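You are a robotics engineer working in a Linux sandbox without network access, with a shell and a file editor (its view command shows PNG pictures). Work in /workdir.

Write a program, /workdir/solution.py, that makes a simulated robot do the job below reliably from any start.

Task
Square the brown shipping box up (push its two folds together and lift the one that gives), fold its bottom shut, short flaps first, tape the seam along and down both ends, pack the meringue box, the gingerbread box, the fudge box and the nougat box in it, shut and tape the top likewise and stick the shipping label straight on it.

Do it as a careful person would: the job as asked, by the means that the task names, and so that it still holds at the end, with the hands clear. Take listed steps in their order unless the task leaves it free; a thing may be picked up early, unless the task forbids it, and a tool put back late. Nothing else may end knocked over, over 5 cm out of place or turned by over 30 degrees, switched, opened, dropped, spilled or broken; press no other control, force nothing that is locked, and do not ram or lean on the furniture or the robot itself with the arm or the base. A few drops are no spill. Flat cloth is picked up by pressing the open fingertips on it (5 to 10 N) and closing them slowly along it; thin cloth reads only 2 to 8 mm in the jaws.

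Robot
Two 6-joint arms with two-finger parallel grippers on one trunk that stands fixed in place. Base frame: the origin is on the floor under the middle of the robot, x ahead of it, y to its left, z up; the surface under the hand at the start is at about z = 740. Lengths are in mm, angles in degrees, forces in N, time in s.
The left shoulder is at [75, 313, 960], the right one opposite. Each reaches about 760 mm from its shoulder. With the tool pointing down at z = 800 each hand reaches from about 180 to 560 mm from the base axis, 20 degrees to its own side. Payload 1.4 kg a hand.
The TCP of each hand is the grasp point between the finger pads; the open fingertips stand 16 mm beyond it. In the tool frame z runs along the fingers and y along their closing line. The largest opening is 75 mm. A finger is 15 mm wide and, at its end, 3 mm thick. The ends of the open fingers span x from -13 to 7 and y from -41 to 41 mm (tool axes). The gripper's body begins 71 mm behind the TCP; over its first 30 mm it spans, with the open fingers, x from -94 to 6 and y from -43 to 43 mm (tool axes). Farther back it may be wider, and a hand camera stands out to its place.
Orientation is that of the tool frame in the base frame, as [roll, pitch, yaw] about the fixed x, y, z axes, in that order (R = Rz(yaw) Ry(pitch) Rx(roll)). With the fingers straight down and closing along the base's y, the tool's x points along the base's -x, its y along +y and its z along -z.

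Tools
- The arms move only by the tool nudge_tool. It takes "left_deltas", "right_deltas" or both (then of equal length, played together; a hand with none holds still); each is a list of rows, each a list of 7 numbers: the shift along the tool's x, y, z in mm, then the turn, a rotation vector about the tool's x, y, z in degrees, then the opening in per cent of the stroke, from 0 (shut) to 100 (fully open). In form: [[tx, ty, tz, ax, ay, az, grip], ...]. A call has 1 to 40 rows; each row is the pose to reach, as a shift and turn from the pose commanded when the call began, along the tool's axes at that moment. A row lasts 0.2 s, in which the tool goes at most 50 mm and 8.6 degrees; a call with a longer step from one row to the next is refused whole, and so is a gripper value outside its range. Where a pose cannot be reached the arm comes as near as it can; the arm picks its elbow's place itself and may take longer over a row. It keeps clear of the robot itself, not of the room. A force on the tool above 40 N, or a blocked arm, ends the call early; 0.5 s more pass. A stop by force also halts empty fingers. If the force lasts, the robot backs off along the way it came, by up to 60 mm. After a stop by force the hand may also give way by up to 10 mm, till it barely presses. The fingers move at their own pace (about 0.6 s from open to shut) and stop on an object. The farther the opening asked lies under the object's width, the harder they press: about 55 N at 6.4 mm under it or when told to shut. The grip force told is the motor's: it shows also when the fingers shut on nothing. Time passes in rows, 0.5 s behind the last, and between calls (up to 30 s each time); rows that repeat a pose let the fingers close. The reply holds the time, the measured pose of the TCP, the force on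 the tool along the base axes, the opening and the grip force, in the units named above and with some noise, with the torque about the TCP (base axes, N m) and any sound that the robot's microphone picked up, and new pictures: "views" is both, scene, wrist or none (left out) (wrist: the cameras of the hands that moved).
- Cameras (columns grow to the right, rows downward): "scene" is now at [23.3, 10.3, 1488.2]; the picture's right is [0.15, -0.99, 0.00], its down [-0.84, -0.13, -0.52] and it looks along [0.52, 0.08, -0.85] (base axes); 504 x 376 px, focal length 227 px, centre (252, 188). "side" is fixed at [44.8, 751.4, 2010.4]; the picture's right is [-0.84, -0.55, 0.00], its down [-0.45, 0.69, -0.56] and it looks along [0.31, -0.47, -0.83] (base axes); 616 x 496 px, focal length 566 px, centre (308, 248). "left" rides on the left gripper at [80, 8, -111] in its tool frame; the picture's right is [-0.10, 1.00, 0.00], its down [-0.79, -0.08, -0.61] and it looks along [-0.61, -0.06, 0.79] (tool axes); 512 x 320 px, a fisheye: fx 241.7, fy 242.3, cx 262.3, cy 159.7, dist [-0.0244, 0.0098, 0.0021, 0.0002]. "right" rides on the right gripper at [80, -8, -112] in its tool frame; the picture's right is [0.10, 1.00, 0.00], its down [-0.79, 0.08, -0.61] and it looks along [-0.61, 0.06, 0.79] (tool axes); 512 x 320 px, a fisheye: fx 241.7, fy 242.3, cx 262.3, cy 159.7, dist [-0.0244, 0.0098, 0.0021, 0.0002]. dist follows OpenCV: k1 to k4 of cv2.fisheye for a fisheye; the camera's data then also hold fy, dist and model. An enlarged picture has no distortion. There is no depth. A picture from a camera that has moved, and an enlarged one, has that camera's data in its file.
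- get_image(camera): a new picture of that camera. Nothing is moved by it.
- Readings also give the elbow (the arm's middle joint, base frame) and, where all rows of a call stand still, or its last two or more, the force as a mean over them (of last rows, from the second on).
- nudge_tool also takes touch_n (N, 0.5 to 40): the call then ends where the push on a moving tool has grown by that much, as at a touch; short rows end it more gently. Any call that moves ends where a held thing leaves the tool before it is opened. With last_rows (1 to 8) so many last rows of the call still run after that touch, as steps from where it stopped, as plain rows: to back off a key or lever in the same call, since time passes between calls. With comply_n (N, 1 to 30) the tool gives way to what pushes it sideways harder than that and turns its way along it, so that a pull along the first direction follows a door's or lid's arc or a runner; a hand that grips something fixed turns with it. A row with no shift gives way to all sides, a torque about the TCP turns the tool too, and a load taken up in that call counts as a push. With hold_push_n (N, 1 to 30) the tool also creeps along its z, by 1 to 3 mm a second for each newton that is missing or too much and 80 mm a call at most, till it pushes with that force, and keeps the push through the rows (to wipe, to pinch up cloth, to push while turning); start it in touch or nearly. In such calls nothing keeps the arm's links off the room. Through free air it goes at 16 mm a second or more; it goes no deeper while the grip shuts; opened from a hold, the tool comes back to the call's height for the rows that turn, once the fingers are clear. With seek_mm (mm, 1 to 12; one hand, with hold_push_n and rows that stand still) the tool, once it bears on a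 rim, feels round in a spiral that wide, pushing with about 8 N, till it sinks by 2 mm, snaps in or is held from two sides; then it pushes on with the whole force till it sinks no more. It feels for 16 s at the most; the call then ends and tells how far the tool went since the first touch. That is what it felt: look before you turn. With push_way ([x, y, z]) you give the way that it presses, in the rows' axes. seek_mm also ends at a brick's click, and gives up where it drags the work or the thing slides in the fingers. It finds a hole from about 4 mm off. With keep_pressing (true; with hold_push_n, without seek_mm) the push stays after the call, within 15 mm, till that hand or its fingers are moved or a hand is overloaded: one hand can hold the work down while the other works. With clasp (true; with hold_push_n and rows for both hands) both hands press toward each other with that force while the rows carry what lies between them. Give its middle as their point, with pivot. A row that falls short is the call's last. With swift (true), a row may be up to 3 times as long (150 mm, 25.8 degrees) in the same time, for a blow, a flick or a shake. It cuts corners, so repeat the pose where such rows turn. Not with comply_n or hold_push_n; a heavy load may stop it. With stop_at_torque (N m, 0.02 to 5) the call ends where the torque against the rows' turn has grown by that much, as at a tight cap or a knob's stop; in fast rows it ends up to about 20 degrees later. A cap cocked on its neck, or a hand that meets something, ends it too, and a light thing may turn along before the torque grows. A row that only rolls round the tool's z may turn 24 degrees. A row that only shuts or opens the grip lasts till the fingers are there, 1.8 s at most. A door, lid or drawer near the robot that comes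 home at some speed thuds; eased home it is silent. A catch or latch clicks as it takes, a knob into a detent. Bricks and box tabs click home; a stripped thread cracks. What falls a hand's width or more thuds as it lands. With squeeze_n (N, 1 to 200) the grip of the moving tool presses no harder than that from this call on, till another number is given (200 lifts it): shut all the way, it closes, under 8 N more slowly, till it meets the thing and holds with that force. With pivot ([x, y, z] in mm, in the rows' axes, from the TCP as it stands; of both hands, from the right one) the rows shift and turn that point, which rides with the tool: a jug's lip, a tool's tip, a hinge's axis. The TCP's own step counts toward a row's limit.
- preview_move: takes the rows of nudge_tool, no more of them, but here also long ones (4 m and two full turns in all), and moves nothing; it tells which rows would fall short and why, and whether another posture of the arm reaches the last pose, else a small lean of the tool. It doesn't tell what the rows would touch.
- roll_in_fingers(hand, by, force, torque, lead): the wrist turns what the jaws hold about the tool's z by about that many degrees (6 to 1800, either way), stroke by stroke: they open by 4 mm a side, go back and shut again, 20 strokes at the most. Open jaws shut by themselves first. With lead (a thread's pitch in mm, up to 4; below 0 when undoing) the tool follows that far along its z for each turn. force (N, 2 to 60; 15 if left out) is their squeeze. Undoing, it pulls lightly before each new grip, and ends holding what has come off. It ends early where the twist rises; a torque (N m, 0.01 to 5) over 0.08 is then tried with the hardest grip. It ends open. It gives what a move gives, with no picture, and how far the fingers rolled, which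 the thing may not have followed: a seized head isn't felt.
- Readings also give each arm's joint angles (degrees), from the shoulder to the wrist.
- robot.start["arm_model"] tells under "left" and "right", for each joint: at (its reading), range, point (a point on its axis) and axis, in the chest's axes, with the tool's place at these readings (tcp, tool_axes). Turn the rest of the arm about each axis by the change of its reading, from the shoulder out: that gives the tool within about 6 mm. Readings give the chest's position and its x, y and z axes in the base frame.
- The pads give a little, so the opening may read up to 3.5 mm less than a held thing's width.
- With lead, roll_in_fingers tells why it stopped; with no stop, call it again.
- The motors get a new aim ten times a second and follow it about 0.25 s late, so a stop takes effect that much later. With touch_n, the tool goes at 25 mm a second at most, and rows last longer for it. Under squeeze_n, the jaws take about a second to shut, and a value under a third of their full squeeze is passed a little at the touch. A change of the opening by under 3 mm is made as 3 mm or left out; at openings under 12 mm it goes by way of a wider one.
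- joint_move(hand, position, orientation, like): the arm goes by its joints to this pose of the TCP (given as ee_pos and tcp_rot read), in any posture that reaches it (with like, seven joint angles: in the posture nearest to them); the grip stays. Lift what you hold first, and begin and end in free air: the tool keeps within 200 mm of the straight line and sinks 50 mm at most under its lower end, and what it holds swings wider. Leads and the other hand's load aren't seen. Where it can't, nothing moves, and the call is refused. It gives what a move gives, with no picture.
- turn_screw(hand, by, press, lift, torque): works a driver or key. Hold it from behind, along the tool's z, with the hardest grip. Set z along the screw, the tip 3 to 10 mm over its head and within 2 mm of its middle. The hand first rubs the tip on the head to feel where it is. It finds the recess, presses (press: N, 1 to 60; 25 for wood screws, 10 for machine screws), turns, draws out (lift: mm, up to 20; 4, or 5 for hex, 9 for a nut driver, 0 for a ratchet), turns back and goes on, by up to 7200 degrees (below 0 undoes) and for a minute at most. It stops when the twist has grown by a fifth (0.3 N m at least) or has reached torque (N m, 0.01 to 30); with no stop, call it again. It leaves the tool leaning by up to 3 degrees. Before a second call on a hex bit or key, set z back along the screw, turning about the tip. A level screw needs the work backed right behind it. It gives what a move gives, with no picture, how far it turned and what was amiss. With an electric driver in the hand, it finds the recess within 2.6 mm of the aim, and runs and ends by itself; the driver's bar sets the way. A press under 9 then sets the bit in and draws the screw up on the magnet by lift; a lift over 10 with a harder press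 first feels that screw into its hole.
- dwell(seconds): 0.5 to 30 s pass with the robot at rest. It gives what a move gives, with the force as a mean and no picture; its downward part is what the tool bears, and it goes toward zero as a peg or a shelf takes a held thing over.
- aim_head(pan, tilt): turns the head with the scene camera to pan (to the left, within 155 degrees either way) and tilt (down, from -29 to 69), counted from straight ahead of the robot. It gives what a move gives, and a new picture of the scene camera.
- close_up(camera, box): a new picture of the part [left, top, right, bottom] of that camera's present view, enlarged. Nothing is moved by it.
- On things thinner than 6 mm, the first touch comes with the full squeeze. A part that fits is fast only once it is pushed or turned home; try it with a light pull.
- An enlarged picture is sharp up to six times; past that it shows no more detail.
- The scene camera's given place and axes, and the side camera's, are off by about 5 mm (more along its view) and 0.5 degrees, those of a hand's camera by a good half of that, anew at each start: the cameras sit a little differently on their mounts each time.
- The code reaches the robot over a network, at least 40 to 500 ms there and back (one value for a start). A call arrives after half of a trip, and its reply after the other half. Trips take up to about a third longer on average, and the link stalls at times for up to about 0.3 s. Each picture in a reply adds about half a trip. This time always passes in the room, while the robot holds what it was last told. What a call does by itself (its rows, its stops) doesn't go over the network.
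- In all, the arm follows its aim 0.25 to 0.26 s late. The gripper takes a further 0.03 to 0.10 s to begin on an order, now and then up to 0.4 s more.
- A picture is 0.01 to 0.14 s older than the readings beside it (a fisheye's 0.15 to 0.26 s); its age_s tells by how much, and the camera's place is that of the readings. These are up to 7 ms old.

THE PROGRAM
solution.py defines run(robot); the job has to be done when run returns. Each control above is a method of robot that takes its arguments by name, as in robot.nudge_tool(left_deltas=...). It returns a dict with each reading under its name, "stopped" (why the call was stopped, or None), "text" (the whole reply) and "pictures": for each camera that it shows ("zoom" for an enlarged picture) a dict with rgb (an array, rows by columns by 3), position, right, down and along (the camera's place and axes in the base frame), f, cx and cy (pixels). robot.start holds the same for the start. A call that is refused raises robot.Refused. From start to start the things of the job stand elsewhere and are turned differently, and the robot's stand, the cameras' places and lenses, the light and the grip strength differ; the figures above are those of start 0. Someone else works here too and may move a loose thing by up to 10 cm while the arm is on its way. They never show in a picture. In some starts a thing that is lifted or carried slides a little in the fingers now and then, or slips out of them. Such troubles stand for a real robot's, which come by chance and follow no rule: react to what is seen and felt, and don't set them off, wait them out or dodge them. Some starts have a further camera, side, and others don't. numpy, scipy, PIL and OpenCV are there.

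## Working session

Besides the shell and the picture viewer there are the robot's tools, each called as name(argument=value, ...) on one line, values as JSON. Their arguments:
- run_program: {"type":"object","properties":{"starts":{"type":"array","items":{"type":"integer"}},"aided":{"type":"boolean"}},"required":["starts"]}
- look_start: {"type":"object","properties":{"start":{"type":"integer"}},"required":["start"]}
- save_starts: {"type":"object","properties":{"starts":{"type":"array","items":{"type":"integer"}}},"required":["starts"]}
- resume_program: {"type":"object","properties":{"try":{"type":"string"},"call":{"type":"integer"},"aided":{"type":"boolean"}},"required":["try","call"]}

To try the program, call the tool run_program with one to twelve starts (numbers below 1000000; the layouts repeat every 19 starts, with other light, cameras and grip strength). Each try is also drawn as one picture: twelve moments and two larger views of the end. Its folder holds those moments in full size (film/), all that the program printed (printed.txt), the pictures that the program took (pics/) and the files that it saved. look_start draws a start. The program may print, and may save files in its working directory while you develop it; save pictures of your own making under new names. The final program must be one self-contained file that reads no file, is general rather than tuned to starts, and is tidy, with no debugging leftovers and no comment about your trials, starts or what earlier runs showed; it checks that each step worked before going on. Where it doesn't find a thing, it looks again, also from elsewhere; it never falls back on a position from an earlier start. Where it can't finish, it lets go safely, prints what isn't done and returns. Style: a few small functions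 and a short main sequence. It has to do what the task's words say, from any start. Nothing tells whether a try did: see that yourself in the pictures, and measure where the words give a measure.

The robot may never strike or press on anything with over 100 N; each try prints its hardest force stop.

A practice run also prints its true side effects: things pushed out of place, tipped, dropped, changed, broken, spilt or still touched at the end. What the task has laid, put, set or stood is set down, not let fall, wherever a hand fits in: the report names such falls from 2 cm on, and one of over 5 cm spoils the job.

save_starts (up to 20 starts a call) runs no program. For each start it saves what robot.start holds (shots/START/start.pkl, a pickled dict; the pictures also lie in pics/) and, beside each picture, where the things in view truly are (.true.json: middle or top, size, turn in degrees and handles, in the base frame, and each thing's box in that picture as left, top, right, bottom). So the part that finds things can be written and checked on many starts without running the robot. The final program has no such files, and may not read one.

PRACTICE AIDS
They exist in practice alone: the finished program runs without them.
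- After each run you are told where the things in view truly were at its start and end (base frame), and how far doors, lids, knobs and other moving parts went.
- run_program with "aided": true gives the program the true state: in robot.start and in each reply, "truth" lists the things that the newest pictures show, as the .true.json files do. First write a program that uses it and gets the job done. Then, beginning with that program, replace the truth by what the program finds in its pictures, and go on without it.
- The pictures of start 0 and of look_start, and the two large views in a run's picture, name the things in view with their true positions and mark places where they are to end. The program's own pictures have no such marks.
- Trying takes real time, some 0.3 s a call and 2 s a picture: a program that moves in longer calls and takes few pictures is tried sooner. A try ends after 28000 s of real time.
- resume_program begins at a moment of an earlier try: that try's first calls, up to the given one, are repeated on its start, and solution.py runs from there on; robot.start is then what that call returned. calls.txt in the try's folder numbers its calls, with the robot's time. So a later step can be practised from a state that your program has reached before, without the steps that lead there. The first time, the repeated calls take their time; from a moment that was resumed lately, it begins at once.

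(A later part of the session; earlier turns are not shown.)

```bash
cd /workdir && cat src/d_a_things.py src/d_b_box.py src/f_clasp.py src/m_main.py
```

```text
# ---------------------------------------------------------------- finding things

# A shape has edges, blocks that fill it, patches of colour, and the height of its frame when it lies about.
Shape = namedtuple("Shape", "lines solids patches level")
# Tints as they differ from the table's.
RED, GREEN, YELLOW, BLUE = (0.55, 0.05, -0.55), (-0.26, -0.1, -0.6), (0.17, -0.42, -0.35), (-0.26, 0.32, -0.55)
WHITE, DARK = (-0.13, 0.18, 0.35), (-0.14, 0.19, -0.95)

GRID = np.stack(np.meshgrid(np.arange(130, 850, 2.0), np.arange(-800, 800, 2.0), TABLE), -1)[:, :, 0]

BOX, GUN, LABEL = "shipping box", "tape gun", "shipping label"
SWEETS = {"meringue box": ((100, 50, 42), RED), "gingerbread box": ((105, 48, 34), GREEN),
          "fudge box": ((75, 45, 30), YELLOW), "nougat box": ((80, 40, 28), BLUE)}
# The gun's frame lies in the middle of its handle: x toward the roller, z up as it lies on the table.
ROLL, ROLLER = np.array([121.0, 24, 0]), np.array([229.0, -34, 0])


def oblong(x, y, z=0):
    return outline(np.array([(x, y, z), (-x, y, z), (-x, -y, z), (x, -y, z)], float))


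def ring(middle, radius, count=24):
    return outline(np.array([middle + radius * level(360 * i / count) for i in range(count)]))


def sweet_shape(size, colour):
    """A coloured box with a white label; its frame lies under its middle."""
    x, y, z = np.multiply(size, (0.5, 0.5, 1))
    solid = [block(np.eye(4), (-x, -y, 0), (x, y, z))]
    return Shape(block_edges(solid), solid, [(colour, oblong(x - 2, y - 2, z)), (WHITE, oblong(x - 12, y - 11, z))], 0)


def gun_shape():
    handle = [block(np.eye(4), (-64, -11, -16), (64, 11, 16))]
    drums = [block(frame(middle) @ turn(Z, angle), (-0.9 * radius, -0.37 * radius, -24), (0.9 * radius, 0.37 * radius, 24))
             for middle, radius in ((ROLL, 54), (ROLLER, 12)) for angle in (0, 45, 90, 135)]
    plate, top = [block(np.eye(4), (150, -36, -29), (225, 0, 20))], ROLL + 24 * Z
    lines = block_edges(handle) + ring(top, 54) + ring(top, 38) + ring(ROLL - 24 * Z, 54) + ring(ROLLER + 25 * Z, 12, 8)
    patches = [(RED, oblong(55, 4, 16)), (RED, ring(top, 28)), (YELLOW, ring(top, 46))]
    return Shape(lines, handle + drums + plate, patches, 29)


def label_shape():
    """The label on its feeder; its frame has x toward its top, away from the end that overhangs."""
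    rim = [(np.array([-20, y, 0]), np.array([70, y, 0])) for y in (-48, 48)] + [(np.array([66, -40, 0]), np.array([66, 40, 0]))]
    return Shape(oblong(57, 38), [block(np.eye(4), (-34, -59, -75), (86, 59, -0.5))],
                 [(WHITE, oblong(51, 33)), (DARK, rim)], 75)


SHAPES = {LABEL: label_shape(), GUN: gun_shape(), **{name: sweet_shape(*sweet) for name, sweet in SWEETS.items()}}


def table_tint(picture):
    return np.nanmedian(tints(picture, GRID[100:-100:5, 60:260:5]), (0, 1))


def spot(picture, shape):
    """The three level poses at which a shape's patches best match a picture's colours, with how well (0 to 1)."""
    usual, layers = table_tint(picture), []
    for colour, lines in shape.patches:
        points = dotted(lines, 4)[0]
        off = (tints(picture, GRID + (shape.level + points[0, 2]) * Z) - usual - colour) / (0.15, 0.15, 0.45)
        layers.append((np.pad(np.nan_to_num(np.exp(-(off ** 2).sum(2) / 2)), 110).astype(np.float32), points))
    rows, columns = GRID.shape[:2]
    scores = np.ones((48, rows, columns), np.float32)
    for i, score in enumerate(scores):
        for likeness, points in layers:
            cells = np.rint(at(turn(Z, 7.5 * i), points[::2]) / 2).astype(int) + 110
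            score *= sum(likeness[v:v + rows, u:u + columns] for u, v, _ in cells) / len(cells)
    found = []
    for _ in range(3):
        i, v, u = np.unravel_index(scores.argmax(), scores.shape)
        found.append((frame(GRID[v, u] + shape.level * Z) @ turn(Z, 7.5 * i), scores[i, v, u] ** (1 / len(layers))))
        scores[:, max(v - 20, 0):v + 20, max(u - 20, 0):u + 20] = 0
    return found


def middle(T, shape):
    """The middle of a shape and a radius that takes it in."""
    ends = at(T, np.reshape(shape.lines, (-1, 3)))
    low, high = ends.min(0), ends.max(0)
    return (low + high) / 2, np.linalg.norm(high - low) / 2


def find(rig, name):
    """Look for a thing round its last place, then all over the table, then from the parked hands."""
    shape = SHAPES[name]
    views = [((450, y, TABLE), 290, side) for y, side in ((380, None), (-400, None), (0, None), (440, "left"), (-440, "right"))]
    if name in rig.places:
        point, radius = middle(rig.places[name], shape)
        views.insert(0, (point, radius + 90, None))
    for point, radius, side in views:
        picture = rig.look(point, radius, side)
        edges, others = Edges(picture), rig.around(name) + ([] if side else rig.blocks())
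        for guess, match in spot(picture, shape):
            T, fit = locate(edges, shape.lines, guess, (8, 8, 0, 0, 0, 8), shape.solids, others)
            if fit > 0.6 and match * fit > 0.27 and clearance(carried(T, np.array([(0, 0, 5, 5)])), rig.around(name)) > 0:
                log("found", name, T[:3, 3], round(heading(T[:3, 0]), 1), round(match, 2), round(fit, 2))
                return rig.remember(name, T, shape)
    raise Miss(f"the {name} is nowhere to be seen")


def confirm(rig, name, side=None):
    """With the hands on their way, check from the head or from a hand that a thing is still there; returns how it shows."""
    place, shape = rig.places[name], rig.shapes[name]
    point, radius = middle(place, shape)
    rig.rest()
    edges, others = Edges(rig.look(point, radius + 30, side)), [] if side else rig.blocks()
    (N, near), (T, far) = (locate(edges, shape.lines, place, (mm, mm, 0, 0, 0, mm / 2), shape.solids, others) for mm in (5, 40))
    log("confirm", name, (inv(place) @ N)[:2, 3], round(near, 2), (inv(place) @ T)[:2, 3], round(far, 2))
    check(near > max(0.22 if name == BOX else 0.42, 0.8 * far), f"the {name} isn't where it was")
    return N

# ---------------------------------------------------------------- the box

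# The box's frame: x along the seam, y across it, z out of the end that is worked on.
LONG, SHORT, DEEP, FLAP, CARD = 110.0, 80.0, 50.5, 80.5, 4.0
LID = DEEP + CARD / 2                                 # how far a shut end lies from the middle


def walls(skew=90):
    """The frames of front, right, back and left wall (y inward), with their half widths."""
    lean = SHORT * np.array([cos(skew), sin(skew), 0])
    return [(frame(-lean), LONG), (shift(LONG) @ turn(Z, skew), SHORT),
            (frame(lean) @ turn(Z, 180), LONG), (shift(-LONG) @ turn(Z, 180 + skew), SHORT)]


def flap_frame(wall, fold, end=1, skew=90):
    """The frame at a flap's crease: z toward its free edge, y out of its inner face."""
    W, _ = walls(skew)[wall]
    return W @ turn(Y, 90 - 90 * end) @ shift(0, -CARD / 2, DEEP - CARD * (wall % 2)) @ turn(X, -fold)


def flap_block(wall, fold, end=1, skew=90):
    half = walls()[wall][1] - CARD
    return block(flap_frame(wall, fold, end, skew), (-half, -CARD / 2, 0), (half, CARD / 2, FLAP))


def box_blocks(near=(0,) * 4, far=(0,) * 4, skew=90):
    """The box's panels, with the flaps of its two ends folded by these angles."""
    panels = [block(W, (-half, -CARD, -DEEP + CARD * (i % 2)), (half, 0, DEEP - CARD * (i % 2)))
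              for i, (W, half) in enumerate(walls(skew))]
    return panels + [flap_block(i, folds[i], end, skew) for end, folds in ((1, near), (-1, far)) for i in range(4)]


# A bench frame lies on the table under the lying box: x away from the robot, y toward the left fold.
# A seat is a level frame at the standing box's middle: y along the seam, x away from the robot.
FOLD, SLOT, BRIM = LONG + SHORT, LONG - SHORT, DEEP + FLAP
STANDING, FOLDING, TAPING = aim((0, 0, 0), Z, -Y), (405, 15), (442, 67)
# How the four flaps of an end may stand.
OPEN, TUCKED, HALF, CREASED, SHUT = (0,) * 4, (0, 81, 0, 81), (0, 86, 48, 86), (44, 88, 52, 88), (90,) * 4


def box_shape(T, level, upper=OPEN, lower=OPEN, skew=90):
    solids = placed(T, box_blocks(upper, lower, skew))
    return Shape(block_edges(solids), solids, None, level)


def lying(skew):
    return box_shape(aim((0, SHORT * (1 - cos(skew)), CARD + SHORT * sin(skew)), -X, -Y), 0, skew=skew)


def standing(upper, lower, skew=90):
    return box_shape(STANDING, LID if lower == SHUT else BRIM, upper, lower, skew)


def silhouette(picture, blocks):
    """Where blocks show in a picture, at a quarter of its size."""
    mask = np.zeros(np.array(picture["rgb"].shape[:2]) // 4, np.float32)
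    for T, half in blocks:
        corners = np.clip(project(picture, at(T, CORNERS * half)), -5000, 5000) - 1.5
        cv2.fillConvexPoly(mask, cv2.convexHull(corners.astype(np.int32)), 1, shift=2)
    return mask


def floor(picture):
    """A block that covers what shows in front of the table's edge."""
    like = (np.abs(tints(picture, GRID[100:-100:5, :110]) - table_tint(picture)) < (0.06, 0.06, 0.25)).all(2).mean(0)
    return block(np.eye(4), (100, -900, TABLE - 1), (GRID[0, np.argmax(like > 0.3), 0] + 6, 900, TABLE))


def card_map(rig, picture):
    """At a quarter of a picture's size: 1 where it shows card, -1 where it doesn't, 0 where that can't be told."""
    seen = 1 - silhouette(picture, rig.blocks() + [floor(rig.camera)])
    light = np.log(cv2.resize(picture["rgb"], seen.shape[::-1], interpolation=cv2.INTER_AREA) + np.float32(1))
    table = table_tint(rig.camera)
    warmth, shade = light[..., 0] - light[..., 2] - table[0] + table[1], np.maximum(table[2] - light.mean(2) - 0.35, 0)
    return np.float32(np.clip((warmth + 0.22 * shade - 0.08) / 0.025, -1, 1) * (warmth < 0.3) * seen)


def cover_card(picture, card, shape, T):
    """Slide a shape over the table to where it covers most card and least else; returns that amount and its pose."""
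    for reach in (45, 10):
        mask, middle = silhouette(picture, placed(T, shape.solids)), T[:3, 3]
        _, cover, _, step = cv2.minMaxLoc(cv2.matchTemplate(np.pad(card, reach), mask, cv2.TM_CCORR))
        pixels = (project(picture, middle + np.array([X, Y])) - project(picture, middle)).T
        T = shift(*np.linalg.solve(pixels, 4 * (np.array(step) - reach))) @ T
    return cover, T


def search(rig, shapes):
    """Look for the box near its last place, then all over the table.

    Returns the key of the shape that it has, its pose and the edges of the picture that shows it.
    """
    place = rig.places.get(BOX, shift(400, 0, TABLE))
    for radius, turns in ((215, 2), (420, 6), (215, 1)):
        picture = rig.look((*place[:2, 3], TABLE + 70), radius)
        edges, card, found = Edges(picture), card_map(rig, picture), []
        for key, shape in shapes.items():
            guesses = (shift(z=TABLE + shape.level - place[2, 3]) @ place @ turn(Z, 8 * i) for i in range(-turns, turns + 1))
            T = max((cover_card(picture, card, shape, T) for T in guesses), key=lambda cover: cover[0])[1]
            T, fit = locate(edges, shape.lines, T, (12, 12, 0, 0, 0, 10), shape.solids, rig.blocks())
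            covered = card * silhouette(picture, placed(T, shape.solids))
            found.append((covered.sum(), covered.sum() / (np.abs(covered).sum() + 1), fit, key, T))
        most = max(1, *(cover for cover, *_ in found))
        _, pure, fit, key, T = max(found, key=lambda f: f[0] / most + f[2])
        log("search", key, T[:3, 3], round(heading(T[:3, 0]), 1), round(fit, 2), round(pure, 2), " ".join("%s:%.2f" % (f[3], f[0] / most + f[2]) for f in sorted(found, key=lambda f: -f[0] / most - f[2])[:3]))
        if radius < 300 and fit > 0.28 and pure > 0.5 and np.linalg.norm((T - place)[:2, 3]) < 70:
            return key, T, edges
        place = T
    raise Miss("the box can't be made out")


def find_lying(rig, skews):
    """The bench frame of the lying box, and which of these angles its walls make."""
    skew, bench, _ = search(rig, {skew: lying(skew) for skew in skews})
    return rig.remember(BOX, bench, lying(skew)), skew


def flap_angle(rig, edges, seat, wall, upper, lower):
    """How far one of the upper flaps is folded."""
    def seen(angle):
        solids = placed(seat @ STANDING, box_blocks(upper[:wall] + (angle,) + upper[wall + 1:], lower))
        lines, blocks = block_edges(solids[4 + wall:5 + wall]), solids + rig.blocks()
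        return shown(edges, lines[4:], blocks) * (0.3 + shown(edges, lines[0:3:2], blocks))

    return max(range(-12, 94, 3), key=seen)


def find_box(rig, lower, *uppers):
    """The seat of the standing box whose upper flaps stand about as in one of these ways, and their true angles."""
    upper, guess, edges = search(rig, {upper: standing(upper, lower) for upper in uppers})
    loose = {OPEN: range(4), TUCKED: range(4), HALF: (0, 2), CREASED: (0, 2)}.get(upper, ())
    upper = tuple(flap_angle(rig, edges, guess, wall, upper, lower) if wall in loose else upper[wall] for wall in range(4))
    shapes = [standing(upper, lower, skew) for skew in (90, 86, 94, 98)]
    seat, fit, shape = max(((*locate(edges, shape.lines, guess, (6, 6, 0, 0, 0, 5), shape.solids, rig.blocks()), shape)
                            for shape in shapes), key=lambda found: found[1])
    log("flaps", upper, seat[:3, 3], round(heading(seat[:3, 0]), 1), round(fit, 2))
    return rig.remember(BOX, seat, shape, [box_room(upper)]), upper


def box_room(upper=OPEN):
    top = DEEP + CARD + FLAP * cos(min(upper))
    return block(np.eye(4), (-SHORT - CARD, -LONG - CARD, -BRIM), (SHORT + CARD, LONG + CARD, top))


def station(rig, x, yaw, height):
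    """The seat at this distance, turn and height that leaves the box room to turn among the other things."""
    def crowded(y):
        return max(25 - clearance(np.array([(422, y, TABLE + 20, 150)]), rig.around(BOX)), 0)

    return shift(x, easiest((-5, 5, -15, 15, -25, 25, -35, 35, -45), crowded), TABLE + height) @ turn(Z, yaw)

# ---------------------------------------------------------------- turning the box

def upend(rig, hold, half, landing, sweep, roll):
    """Clasp the box between shut tips off its middle and lift it, so that it swings round under them.

    hold and landing are frames midway between the tips, which are half apart from them along y;
    sweep is how far the box's corners lie from there, and roll how far it rolls on over the edge that lands first.
    """
    def tips(T, tilt, gap=0):
        return {side: T @ shift(y=way * (half + CARD + 2 + gap)) @ turn(Y, tilt) @ hand((0, 0, 0), -45 * way, 0)
                for side, way in WAYS.items()}

    def carry(T, tilt, force, speed, height=None):
        T = T if height is None else shift(z=TABLE + height - T[2, 3]) @ T
        rig.move(tips(T, tilt), speed, {side: -way * force * T[:3, 1] for side, way in WAYS.items()})

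    first = easiest((45, 55, 35, 65), lambda tilt: max(
        rig.trouble(side, [T], rig.around(BOX), 0) for side, T in tips(hold, tilt, 20).items()))
    rig.grip(dict.fromkeys(HANDS, 0))
    rig.travel({side: shift(z=70) @ T for side, T in tips(hold, first, 35).items()})
    confirm(rig, BOX)
    rig.move(tips(hold, first, 20), 100)
    rig.settle(*HANDS)
    carry(hold, first, 0, 40)
    carry(hold, first, 7, 40)
    dev(rig, "clasp")
    above = landing @ shift(-roll)
    carry(between(hold, above, 0.3), 45, 7, 40, sweep - 25)
    dev(rig, "lift!")
    carry(between(hold, above, 0.6), 45, 7, 25, sweep + 12)
    rig.rest(2)
    carry(above, 72, 6, 40, sweep + 12)
    dev(rig, "turned!")
    carry(between(above, landing, 0.2), 72, 6, 30, sweep - 3)
    carry(landing, 72, 6, 30, sweep - 3 - roll / 3)
    dev(rig, "lower")
    carry(shift(z=-6) @ landing, 72, 5, 30)
    dev(rig, "down")
    carry(shift(z=-3) @ landing, 72, 0, 60)
    rig.move(tips(landing, 72, 25), 60)
    rig.move({side: shift(z=70) @ T for side, T in tips(landing, 60, 60).items()})


def turn_over(rig):
    """Turn the box end over end, from its open flaps onto its taped bottom."""
    seat, _ = find_box(rig, OPEN, SHUT)
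    spot, across = station(rig, TAPING[0] - 25, TAPING[1], LID), turn(Z, -90)
    upend(rig, seat @ across @ shift(-25, 0, -37), SHORT, spot @ across @ shift(25, 0, 39), 167, 75)
    rig.remember(BOX, spot @ shift(y=-25), standing(OPEN, SHUT), [box_room()])
    rig.park()
    find_box(rig, SHUT, OPEN)

# ---------------------------------------------------------------- the job

def look_round(rig):
    """Park the arms, learn the head's height over the table from the flat box, and find the things."""
    for side in HANDS:
        rig.anchor(side)
    rig.swing(dict.fromkeys(HANDS, PARKED))
    rig.camera = rig.note(rig.robot.aim_head(pan=0, tilt=55))["pictures"]["scene"]
    bench, _ = find_lying(rig, (3,))
    shape = lying(2)
    seen, _ = locate(Edges(rig.look(bench[:3, 3], 165)), shape.lines, bench, (12, 12, 18, 1, 1, 1), shape.solids, rig.blocks())
    rig.camera_error = shift(z=TABLE - seen[2, 3]) @ rig.camera_error
    log("camera z", TABLE - seen[2, 3])
    for name in SHAPES:
        find(rig, name)


def closing(end, lower):
    return [(f"fold the {end}'s short flaps", fold_short, lower), (f"fold the {end}'s long flaps", fold_long, lower),
            (f"tape the {end}", tape, lower), ("put the tape gun back", put_gun)]


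STEPS = [("find the things", look_round), *((f"calibrate the {side} arm", calibrate, side) for side in HANDS),
         ("square the box up", square_up), ("stand it bottom up", stand_up), *closing("bottom", OPEN),
         ("turn the box over", turn_over), *((f"pack the {name}", pack, name) for name in SWEETS),
         *closing("top", SHUT), ("stick the label on", stick_label)]


TRIES = 4


def attempt(rig, step, *arguments):
    """Try a step up to four times, with the hands drawn back in between; returns what went wrong last, if it failed."""
    trouble = None
    for _ in range(TRIES):
        try:
            if trouble:
                rig.withdraw()
            step(rig, *arguments)
            return None
        except (Miss, rig.robot.Refused) as miss:
            log("MISS", step.__name__, miss)
            trouble = str(miss)
    return trouble


def run(robot):
    rig = Rig(robot)
    for i, (name, step, *arguments) in enumerate(STEPS):
        trouble = attempt(rig, step, *arguments)
        if trouble:
            attempt(rig, Rig.withdraw)
            if GUN in (arm.thing for arm in rig.arms.values()):
                attempt(rig, put_gun)
            print(f"Stopped, because {trouble}. Not done:", "; ".join(name for name, *_ in STEPS[i:]))
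            return
```

```bash
cd /workdir && cat src/g_flaps.py src/h_gun.py src/i_tape.py
```

```text
# ---------------------------------------------------------------- the flaps

# Pinches of a long flap: its wall, how far left of its middle, and how steep.
FAR, NEAR, UPRIGHT, HOIST = (2, 84, 22), (0, 84, 22), (0, 25, 62), (2, 25, 62)


def pinching(seat, pinch, angle=0, out=0, above=0):
    """The left hand on a long flap that is folded by this angle."""
    wall, along, pitch = pinch
    return seat @ STANDING @ flap_frame(wall, angle) @ hand(((wall - 1) * (along + out), 0, 52 + above), 90 * wall, pitch)


def shut_on_flap(rig):
    rig.grip({"left": 0})
    dev(rig, "pinch %.1f" % rig.opening("left"))
    check(1.2 < rig.opening("left") < 7, "the fingers missed the flap")


def take_flap(rig, seat, pinch, angle):
    rig.grip({"left": 36})
    rig.travel({"left": pinching(seat, pinch, angle, 15, 55)})
    rig.settle("left")
    rig.move({"left": pinching(seat, pinch, angle)}, 50)
    rig.settle("left")
    shut_on_flap(rig)


def bend(rig, seat, pinch, first):
    """Roll a pinched long flap in as far as the arm allows; returns that angle."""
    angle = next((a for a in range(78, 54, -4) if rig.arms["left"].strain(pinching(seat, pinch, a)) < 9), 54)
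    rig.move({"left": [pinching(seat, pinch, a) for a in np.linspace(first, angle, 6)]}, 60, {"left": -5 * Z})
    dev(rig, "bent %d" % angle)
    return angle


def leave_flap(rig, seat, pinch, angle):
    rig.ease({"left": pinching(seat, pinch, angle)})
    rig.grip({"left": 26})
    clear = shift(z=12 + 0.6 * angle) @ pinching(seat, pinch, angle / 2, 22 + 30 * (pinch == HOIST), 30)
    rig.move({"left": [pinching(seat, pinch, angle, 20, 24), clear]}, 100)


def drag(rig, seat, spot, pinch, angle):
    """Drag the box to a spot by its pinched flap, and let go."""
    rig.ease({"left": [shift(z=8) @ pinching(between(seat, spot, t), pinch, angle) for t in np.linspace(0, 1, 5)]}, 50)
    rig.reach({"left": pinching(spot, pinch, angle)}, most=4)
    dev(rig, "moved!")
    leave_flap(rig, spot, pinch, angle)
    rig.remember(BOX, spot, rig.shapes[BOX], [box_room()])
    rig.park()


def stand_up(rig):
    """Tip the squared box up by its upper long flap, and stand it on its other end."""
    def tipped(angle):
        upper_wall = shift(0, SHORT - 2 * SHORT * cos(skew), 2 * SHORT * sin(skew) + CARD)
        return bench @ turn(Y, angle, BRIM * X) @ upper_wall @ shift(z=-SHORT) @ turn(Y, -90)

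    def forked(angle, above=0):
        return frame(pinching(tipped(angle), HOIST, 0, 0, above)[:3, 3], pinching(tipped(30), HOIST)[:3, :3])

    def hanging(t):
        seat, angle = between(tipped(30), spot, t), 30 + 60 * t
        seat[2, 3] = TABLE + (SHORT + CARD) * cos(angle) + BRIM * sin(angle) + 18
        return seat

    skew, bench, _ = search(rig, {0: standing(OPEN, OPEN), **{skew: lying(skew) for skew in (90, 84, 96)}})
    if skew:
        rig.remember(BOX, bench, lying(skew))
        spot = station(rig, *FOLDING, BRIM)
        rig.grip({"left": 50})
        rig.travel({"left": shift(z=50) @ forked(0, 65)})
        confirm(rig, BOX)
        rig.move({"left": forked(0, 55)}, 100)
        rig.settle("left")
        rig.move({"left": [forked(angle) for angle in (0, 10, 20, 30)]}, 60)
        rig.settle("left")
        dev(rig, "tipped")
        shut_on_flap(rig)
        rig.move({"left": [pinching(hanging(t), HOIST) for t in np.linspace(0, 1, 7)]}, 70, {"left": 1.5 * Z})
        dev(rig, "hangs!")
        drag(rig, spot, spot, HOIST, 0)
    find_box(rig, OPEN, OPEN)


def bring_box(rig, place, lower, *uppers):
    """Find the box, and drag it to a station unless it is there; returns its seat and its flaps' angles."""
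    for _ in range(3):
        seat, upper = find_box(rig, lower, *uppers)
        spot, angle = station(rig, *place, seat[2, 3] - TABLE), upper[0]
        if angle > 75 or (np.abs((spot - seat)[:2, 3]) < (18, 28)).all() and apart(seat, spot)[1] < 7:
            return seat, upper
        pinch = NEAR if angle > 25 else UPRIGHT
        take_flap(rig, seat, pinch, angle)
        drag(rig, seat, spot, pinch, angle)
    raise Miss("the box can't be brought to its place")


def fold_short(rig, lower):
    """Fold both short flaps together, so that their pushes cancel, and hold them far in till the creases set."""
    def hands(angle, gap=0):
        return {side: seat @ hand(at(STANDING @ flap_frame(wall, angle), (0, -CARD - gap, 58)), 0, pitch, lean=lean)
                for side, wall, pitch, lean in (("left", 3, 68, -26), ("right", 1, 60, 26))}

    seat, upper = bring_box(rig, FOLDING, lower, OPEN, TUCKED)
    first = max(min(upper[1::2]), 0)
    rig.grip(dict.fromkeys(HANDS, 0))
    rig.travel({side: shift(z=55) @ T for side, T in hands(first, 18).items()})
    confirm(rig, BOX)
    rig.move(hands(first, 18), 100)
    rig.settle(*HANDS)
    rig.move(hands(first), 40)
    angles = [first] + [a for a in (10, 20, 30, 45, 60, 75, 90, 105, 120, 132, 136) if a > first]
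    for before, angle in zip(angles, angles[1:]):
        swivels = {side: turn(way * seat[:3, 0], angle - before) for side, way in WAYS.items()}
        rig.move(hands(angle), 40, {side: at(swivels[side], rig.arms[side].firmer(9)) for side in HANDS})
        if angle in (30, 90, 120): dev(rig, "f%d" % angle)
    rig.rest(15)
    dev(rig, "held!")
    rig.ease(hands(96), 40)
    rig.move({side: frame(way * 60 * seat[:3, 1] + 130 * Z) @ rig.goal(side) for side, way in WAYS.items()})
    rig.park()
    check(min(find_box(rig, lower, OPEN, TUCKED)[1][1::2]) > 68, "the short flaps don't stay in")


def crease_far(rig, seat, angle):
    """Crease the far long flap, while the right hand keeps the short flaps from jamming it."""
    holder = seat @ hand((-22, 0, DEEP - 4), 0, 60)
    rig.travel({"right": shift(z=25) @ holder @ shift(z=-100)})
    confirm(rig, BOX)
    rig.move({"right": shift(z=10) @ holder @ shift(z=-40)})
    rig.settle("right")
    rig.reach({"right": holder})
    take_flap(rig, seat, FAR, angle)
    angle = bend(rig, seat, FAR, angle)
    rig.ease({"right": shift(z=45) @ holder @ shift(z=-60)}, 120)
    rig.move({"left": pinching(seat, FAR, 0.6 * angle)}, 40, {"left": FREE})
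    leave_flap(rig, seat, FAR, 0.6 * angle)
    rig.park()


def crease_near(rig, seat, upper):
    """Crease the near long flap, while the right hand keeps the far one flat; then drag the box to where it is taped."""
    def presser(angle, gap=0):
        return seat @ hand(at(STANDING @ flap_frame(2, angle), (-10, -CARD - gap, 60)), 0, 63)

    take_flap(rig, seat, NEAR, upper[0])
    rig.travel({"right": shift(z=45) @ presser(upper[2])})
    rig.settle("right")
    rig.move({"right": presser(upper[2])}, 40)
    rig.move({"right": [presser(angle) for angle in np.linspace(upper[2], 90, 4)]}, 40, {"right": -7 * Z})
    rig.reach({"right": presser(90)}, {"right": -11 * Z})
    dev(rig, "flat!")
    angle = bend(rig, seat, NEAR, upper[0])
    rig.move({"right": presser(90)}, 40, {"right": -5 * Z})
    rig.ease({"right": [presser(70), presser(52, 5), presser(52, 5) @ shift(z=-80)]})
    dev(rig, "rightoff")
    rig.rest(5)
    drag(rig, seat, station(rig, *TAPING, seat[2, 3] - TABLE), NEAR, 0.6 * angle)


def fold_long(rig, lower):
    seat, upper = bring_box(rig, FOLDING, lower, TUCKED, HALF, CREASED)
    rig.grip({"right": 75})
    if upper[2] < 28:
        crease_far(rig, seat, upper[2])
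        seat, upper = bring_box(rig, FOLDING, lower, TUCKED, HALF)
        check(upper[2] > 28, "the far long flap doesn't stay in")
    crease_near(rig, seat, upper)
    check(min(find_box(rig, lower, HALF, CREASED)[1]) > 28, "the near long flap doesn't stay in")

# ---------------------------------------------------------------- the tape gun

GUN_BALLS = [(-48, 0, 0, 22), (-10, 0, 0, 22), (30, 0, 0, 22), (*ROLL, 60), (185, -10, 0, 36), (*ROLLER, 28)]
WIELD = hand((45, 0, -10), 0, 88, 180)                # the right hand's grasp for taping
VISE = turn(X, 180) @ hand((0, 0, -10), 0, 90, 180)   # the left hand's, from the other side
SWAP = aim((330, 0, 1130), -Y, X)                     # where the grasp is changed


def bear_gun(rig, side, grasp):
    check(17 < rig.opening(side) < 26, "the gun isn't in the fingers")
    rig.arms[side].hold(GUN, grasp, GUN_BALLS, 5.3, (100, 8, 0), ROLLER)


def see_gun(rig, side):
    """Look how far the gun has slipped along the pads, between which it also rocks; returns its pose."""
    arm, shape = rig.arms[side], SHAPES[GUN]
    rig.rest()
    guess = rig.pose(side) @ inv(arm.grasp)
    gun, fit = locate(Edges(rig.look(*middle(guess, shape))), shape.lines, guess, (12, 3, 10, 0, 12, 2), shape.solids,
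                      rig.blocks())
    log("see gun", side, (inv(guess) @ gun)[:3, 3], rotvec(inv(guess) @ gun), round(fit, 2))
    check(fit > 0.3, "the gun can't be made out in the hand")
    slip = inv(guess) @ gun
    bear_gun(rig, side, inv(frame(slip[:3, 3] * (1, 0, 1)) @ turn(Y, rotvec(slip)[1])) @ arm.grasp)
    return gun


def hand_over(rig, giver, grasp):
    """Let the other hand take the gun in the air."""
    taker = OTHER[giver]
    rig.travel({giver: SWAP @ rig.arms[giver].grasp})
    rig.settle(giver)
    T = see_gun(rig, giver) @ grasp
    rig.grip({taker: 52})
    rig.travel({taker: T @ shift(z=-65)})
    rig.settle(taker)
    rig.move({taker: T}, 50)
    rig.settle(taker)
    rig.grip({taker: 0})
    bear_gun(rig, taker, grasp)
    rig.arms[giver].hold()
    rig.take_up()
    rig.grip({giver: 52})
    rig.move({giver: rig.goal(giver) @ shift(z=-65)}, 80)


def lift_gun(rig):
    """Pick the gun up in a grasp in which the right hand reaches its place on the table."""
    gun = find(rig, GUN)
    grasp = rig.lifting = easiest([hand((38, 0, -10), 0, pitch) for pitch in (72, 80, 62, 54)], lambda grasp: rig.trouble(
        "right", [shift(z=z) @ gun @ grasp for z in (0, 110)], rig.around(GUN), 46))
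    rig.grip({"right": 46})
    rig.travel({"right": shift(z=110) @ gun @ grasp})
    T = rig.remember(GUN, confirm(rig, GUN, "right"), SHAPES[GUN]) @ grasp
    rig.move({"right": shift(z=45) @ T})
    rig.settle("right")
    rig.move({"right": T}, 50)
    rig.settle("right")
    rig.grip({"right": 0})
    bear_gun(rig, "right", grasp)
    rig.ease({"right": [shift(z=20) @ T, shift(-15, 0, 120) @ T]})


def hold_gun(rig, grasp):
    """Get the gun into the right hand in this grasp, with the left hand for a vise."""
    left, right = (rig.arms[side] for side in HANDS)
    if GUN not in (left.thing, right.thing):
        lift_gun(rig)
    for _ in range(3):
        if right.thing == GUN:
            rig.travel({"right": SWAP @ right.grasp})
            see_gun(rig, "right")
            far, angle = apart(right.grasp, grasp)
            if far < 14 and angle < 9:
                return rig.park("left")
            hand_over(rig, "right", shift(min(right.grasp[0, 3] - 46, 0)) @ VISE)
        hand_over(rig, "left", grasp)
    raise Miss("the gun doesn't sit right in the hand")


def put_gun(rig):
    """Lay the gun back in its place."""
    home, arm = rig.places[GUN], rig.arms["right"]
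    hold_gun(rig, rig.lifting)
    T = home @ arm.grasp
    rig.travel({"right": shift(z=110) @ T})
    rig.move({"right": shift(z=22) @ T}, 100)
    rig.settle("right")
    rig.move({"right": T}, 25)
    arm.hold()
    rig.take_up()
    rig.grip({"right": 46})
    rig.move({"right": shift(z=90) @ T}, 100)
    rig.park()
    far, angle = apart(find(rig, GUN), home)
    rig.remember(GUN, home, SHAPES[GUN])
    check(far < 25 and angle < 15, "the gun doesn't lie in its place")

# ---------------------------------------------------------------- taping

# A seam frame lies on the middle of the seam: x toward the end nearer the robot, z up.
END, RIM = LONG + CARD, 12.0     # where the end walls are, and the roller's radius


def hold_shut(rig, seat):
    """Press both long flaps down with the left hand's two fingers."""
    holder = seat @ hand((0, 78, LID), -90, 62)
    aside = frame(-5 * seat[:3, 0])
    rig.grip({"left": 72})
    rig.travel({"left": aside @ shift(z=85) @ holder})
    confirm(rig, BOX)
    rig.settle("left")
    rig.move({"left": aside @ shift(z=45) @ holder}, 40)
    rig.move({"left": shift(z=20) @ holder}, 40, {"left": -10 * Z})
    rig.arms["left"].grip = 64
    rig.move({"left": holder}, 40, {"left": -20 * Z})
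    rig.rest()
    height = rig.pose("left")[2, 3] - holder[2, 3]
    dev(rig, "shut! %.1f" % height)
    check(height < 12, "the long flaps don't go down")
    rig.move({"left": rig.pose("left")}, 30, {"left": -20 * Z - 4.5 * seat[:3, 1]})


def hold_down(rig, seat):
    """Press on the taped top with the left hand's tips, so that the box stays while its end is taped."""
    presser = seat @ hand((58, 15, LID + 2), -160, 62, -60)
    rig.grip({"left": 0})
    rig.travel({"left": shift(z=8) @ presser @ shift(z=-28)})
    rig.settle("left")
    rig.move({"left": presser}, 40)
    rig.bear({"left": presser}, {"left": -12 * Z})


def let_go(rig, away):
    rig.ease({"left": [rig.goal("left"), shift(z=30) @ rig.goal("left") @ shift(z=-away)]})
    rig.park("left")


def run_tape(rig, seat, force):
    """Roll the tape up the far end, along the seam and down the near end, and cut it there."""
    seam, arm, wall = seat @ shift(z=LID) @ turn(Z, 90), rig.arms["right"], END + RIM

    def pose(s, z, slope):
        """The hand, with the roller at (s, z) and the handle rising at this slope behind it."""
        return seam @ aim((s, 0, z), Y, (-cos(slope), 0, -sin(slope))) @ frame(-ROLLER) @ arm.grasp

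    def roller():
        return at(inv(seam) @ rig.pose("right"), arm.point)

    def note(*a):
        log(np.array(a, float), roller(), "trim", seam[:3, :3].T @ arm.trim, rig.sounds.count("rip"), rig.sounds.count("snap"), "L", at(inv(seam), rig.pose("left")[:3, 3]), *((seam[:3, :3].T @ rig.last[h + "_force"]).round() for h in HANDS))

    def bring(s, z, slope, ahead=0, down=0, within=2):
        rig.reach({"right": pose(s, z, slope)}, {"right": seam[:3, :3] @ (ahead, 0, -down)}, within=within)
        note(s, z, slope, ahead, down)

    def hover(s, z, slope):
        rig.ease({"right": pose(s, z, slope)}, 40)
        rig.settle("right")
        note(s, z, slope)

    def roll(s, z, slope, ahead=0, down=0):
        press = seam[:3, :3] @ (ahead, 0, -down)
        rig.move({"right": pose(s, z, slope)}, 30, {"right": press + arm.trim})
        note(s, z, slope, ahead, down)
        check(arm.catch_up(press, 6) < 35 and unit(press) @ seam[:3, :3] @ (roller() - (s, 0, z)) < 25,
              "the roller has left its track")

    def land(s):
        """Set the roller on the top, as near to its edge as it stays."""
        for s in (s, s + 10):
            hover(s, RIM + 9, 97)
            bring(s, RIM, 97, 0, 2, within=3)
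            bring(s, RIM, 97, 0, 6, within=3)
            if roller()[2] > 0:
                return bring(s, RIM, 97, 0, force, within=3)
            hover(far - 8, 24, 97)
        raise Miss("the roller finds no footing on the top")

    def lean_on(s, z, slope, way):
        """Press the roller on an end wall, harder and harder; returns where it feels the wall."""
        felt = []
        for ahead in (2, 4, 6, force - 2):
            bring(s, z, slope, way * ahead, within=4)
            felt.append(roller()[0] - 1.3 * way * ahead)
            if abs(felt[-1] - s) > 22:
                dev(rig, "slides!")
                rig.ease({"right": pose(s - 25 * way, z, slope)})
                raise Miss("the box slides away from the roller")
        return felt[-1]

    rig.travel({"right": pose(-wall - 35, 10, 97)})
    hold_shut(rig, seat)
    hover(-wall - 22, -68, 97)
    dev(rig, "before!")
    rig.sounds = ""
    far = lean_on(-wall, -68, 97, 1)
    for z in (-57, -46, -35, -24, -13):
        roll(far, z, 97, force - 2)
    dev(rig, "wall1!")
    check("rip" in rig.sounds, "the tape doesn't take")
    bring(far, -8, 97, 5, within=4)
    bring(far - 1, -6, 97, 0.01, within=4)
    rig.press("left", -14 * Z)
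    hover(far - 2, RIM + 9, 97)
    land(far + 31)
    for s in range(-87, 107, 12):
        roll(s, RIM, np.interp(s, (-99, -20, 50, 100), (97, 72, 55, 47)), 0, force)
        if s == -39:
            dev(rig, "mid!")
            let_go(rig, 40)
        if s == 93:
            hold_down(rig, seat)
    bring(106, RIM + 1, 47, 0, 0.01, within=4)
    rig.press("left", -20 * Z + 4.5 * seat[:3, 1])
    hover(wall + 14, RIM + 4, 47)
    hover(wall + 12, -15, 47)
    near = lean_on(wall, -15, 47, -1)
    for z in (-27, -40, -53, -66):
        roll(near, z, 47, 2 - force)
    dev(rig, "down!")
    for slope in (53, 59):
        bring(near, -66, slope, -6, within=4)
    rig.ease({"right": [pose(wall + 30, -66, 60), pose(wall + 30, 40, 60)]}, 40)
    let_go(rig, 0)


def tape_gaps(rig, seat):
    """How many centimetres of the seam and of the near end show no tape."""
    picture, seam = rig.look(at(seat, 30 * Z), 150), seat @ shift(z=LID) @ turn(Z, 90)
    line = [(s, 0) for s in range(-100, 105, 10)] + [(END, z) for z in (-12, -22, -32)]
    tint = tints(picture, at(seam, [[(s, y, z) for y in (-12, -8, 8, 12, -44, -36, 36, 44)] for s, z in line]))
    orange = tint[..., 0] - tint[..., 1]
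    contrast = orange[:, :4].mean(1) - orange[:, 4:].mean(1)
    log("tape", (100 * contrast).round())
    return np.sum(contrast < 0.07)


def tape(rig, lower):
    """Tape the upper end; where that leaves gaps, once more and harder."""
    seat, _ = bring_box(rig, TAPING, lower, CREASED, SHUT)
    for force in (11, 14):
        hold_gun(rig, WIELD)
        run_tape(rig, seat, force)
        rig.park()
        seat, _ = find_box(rig, lower, SHUT)
        if tape_gaps(rig, seat) < 2:
            return
    raise Miss("the tape has gaps")
```

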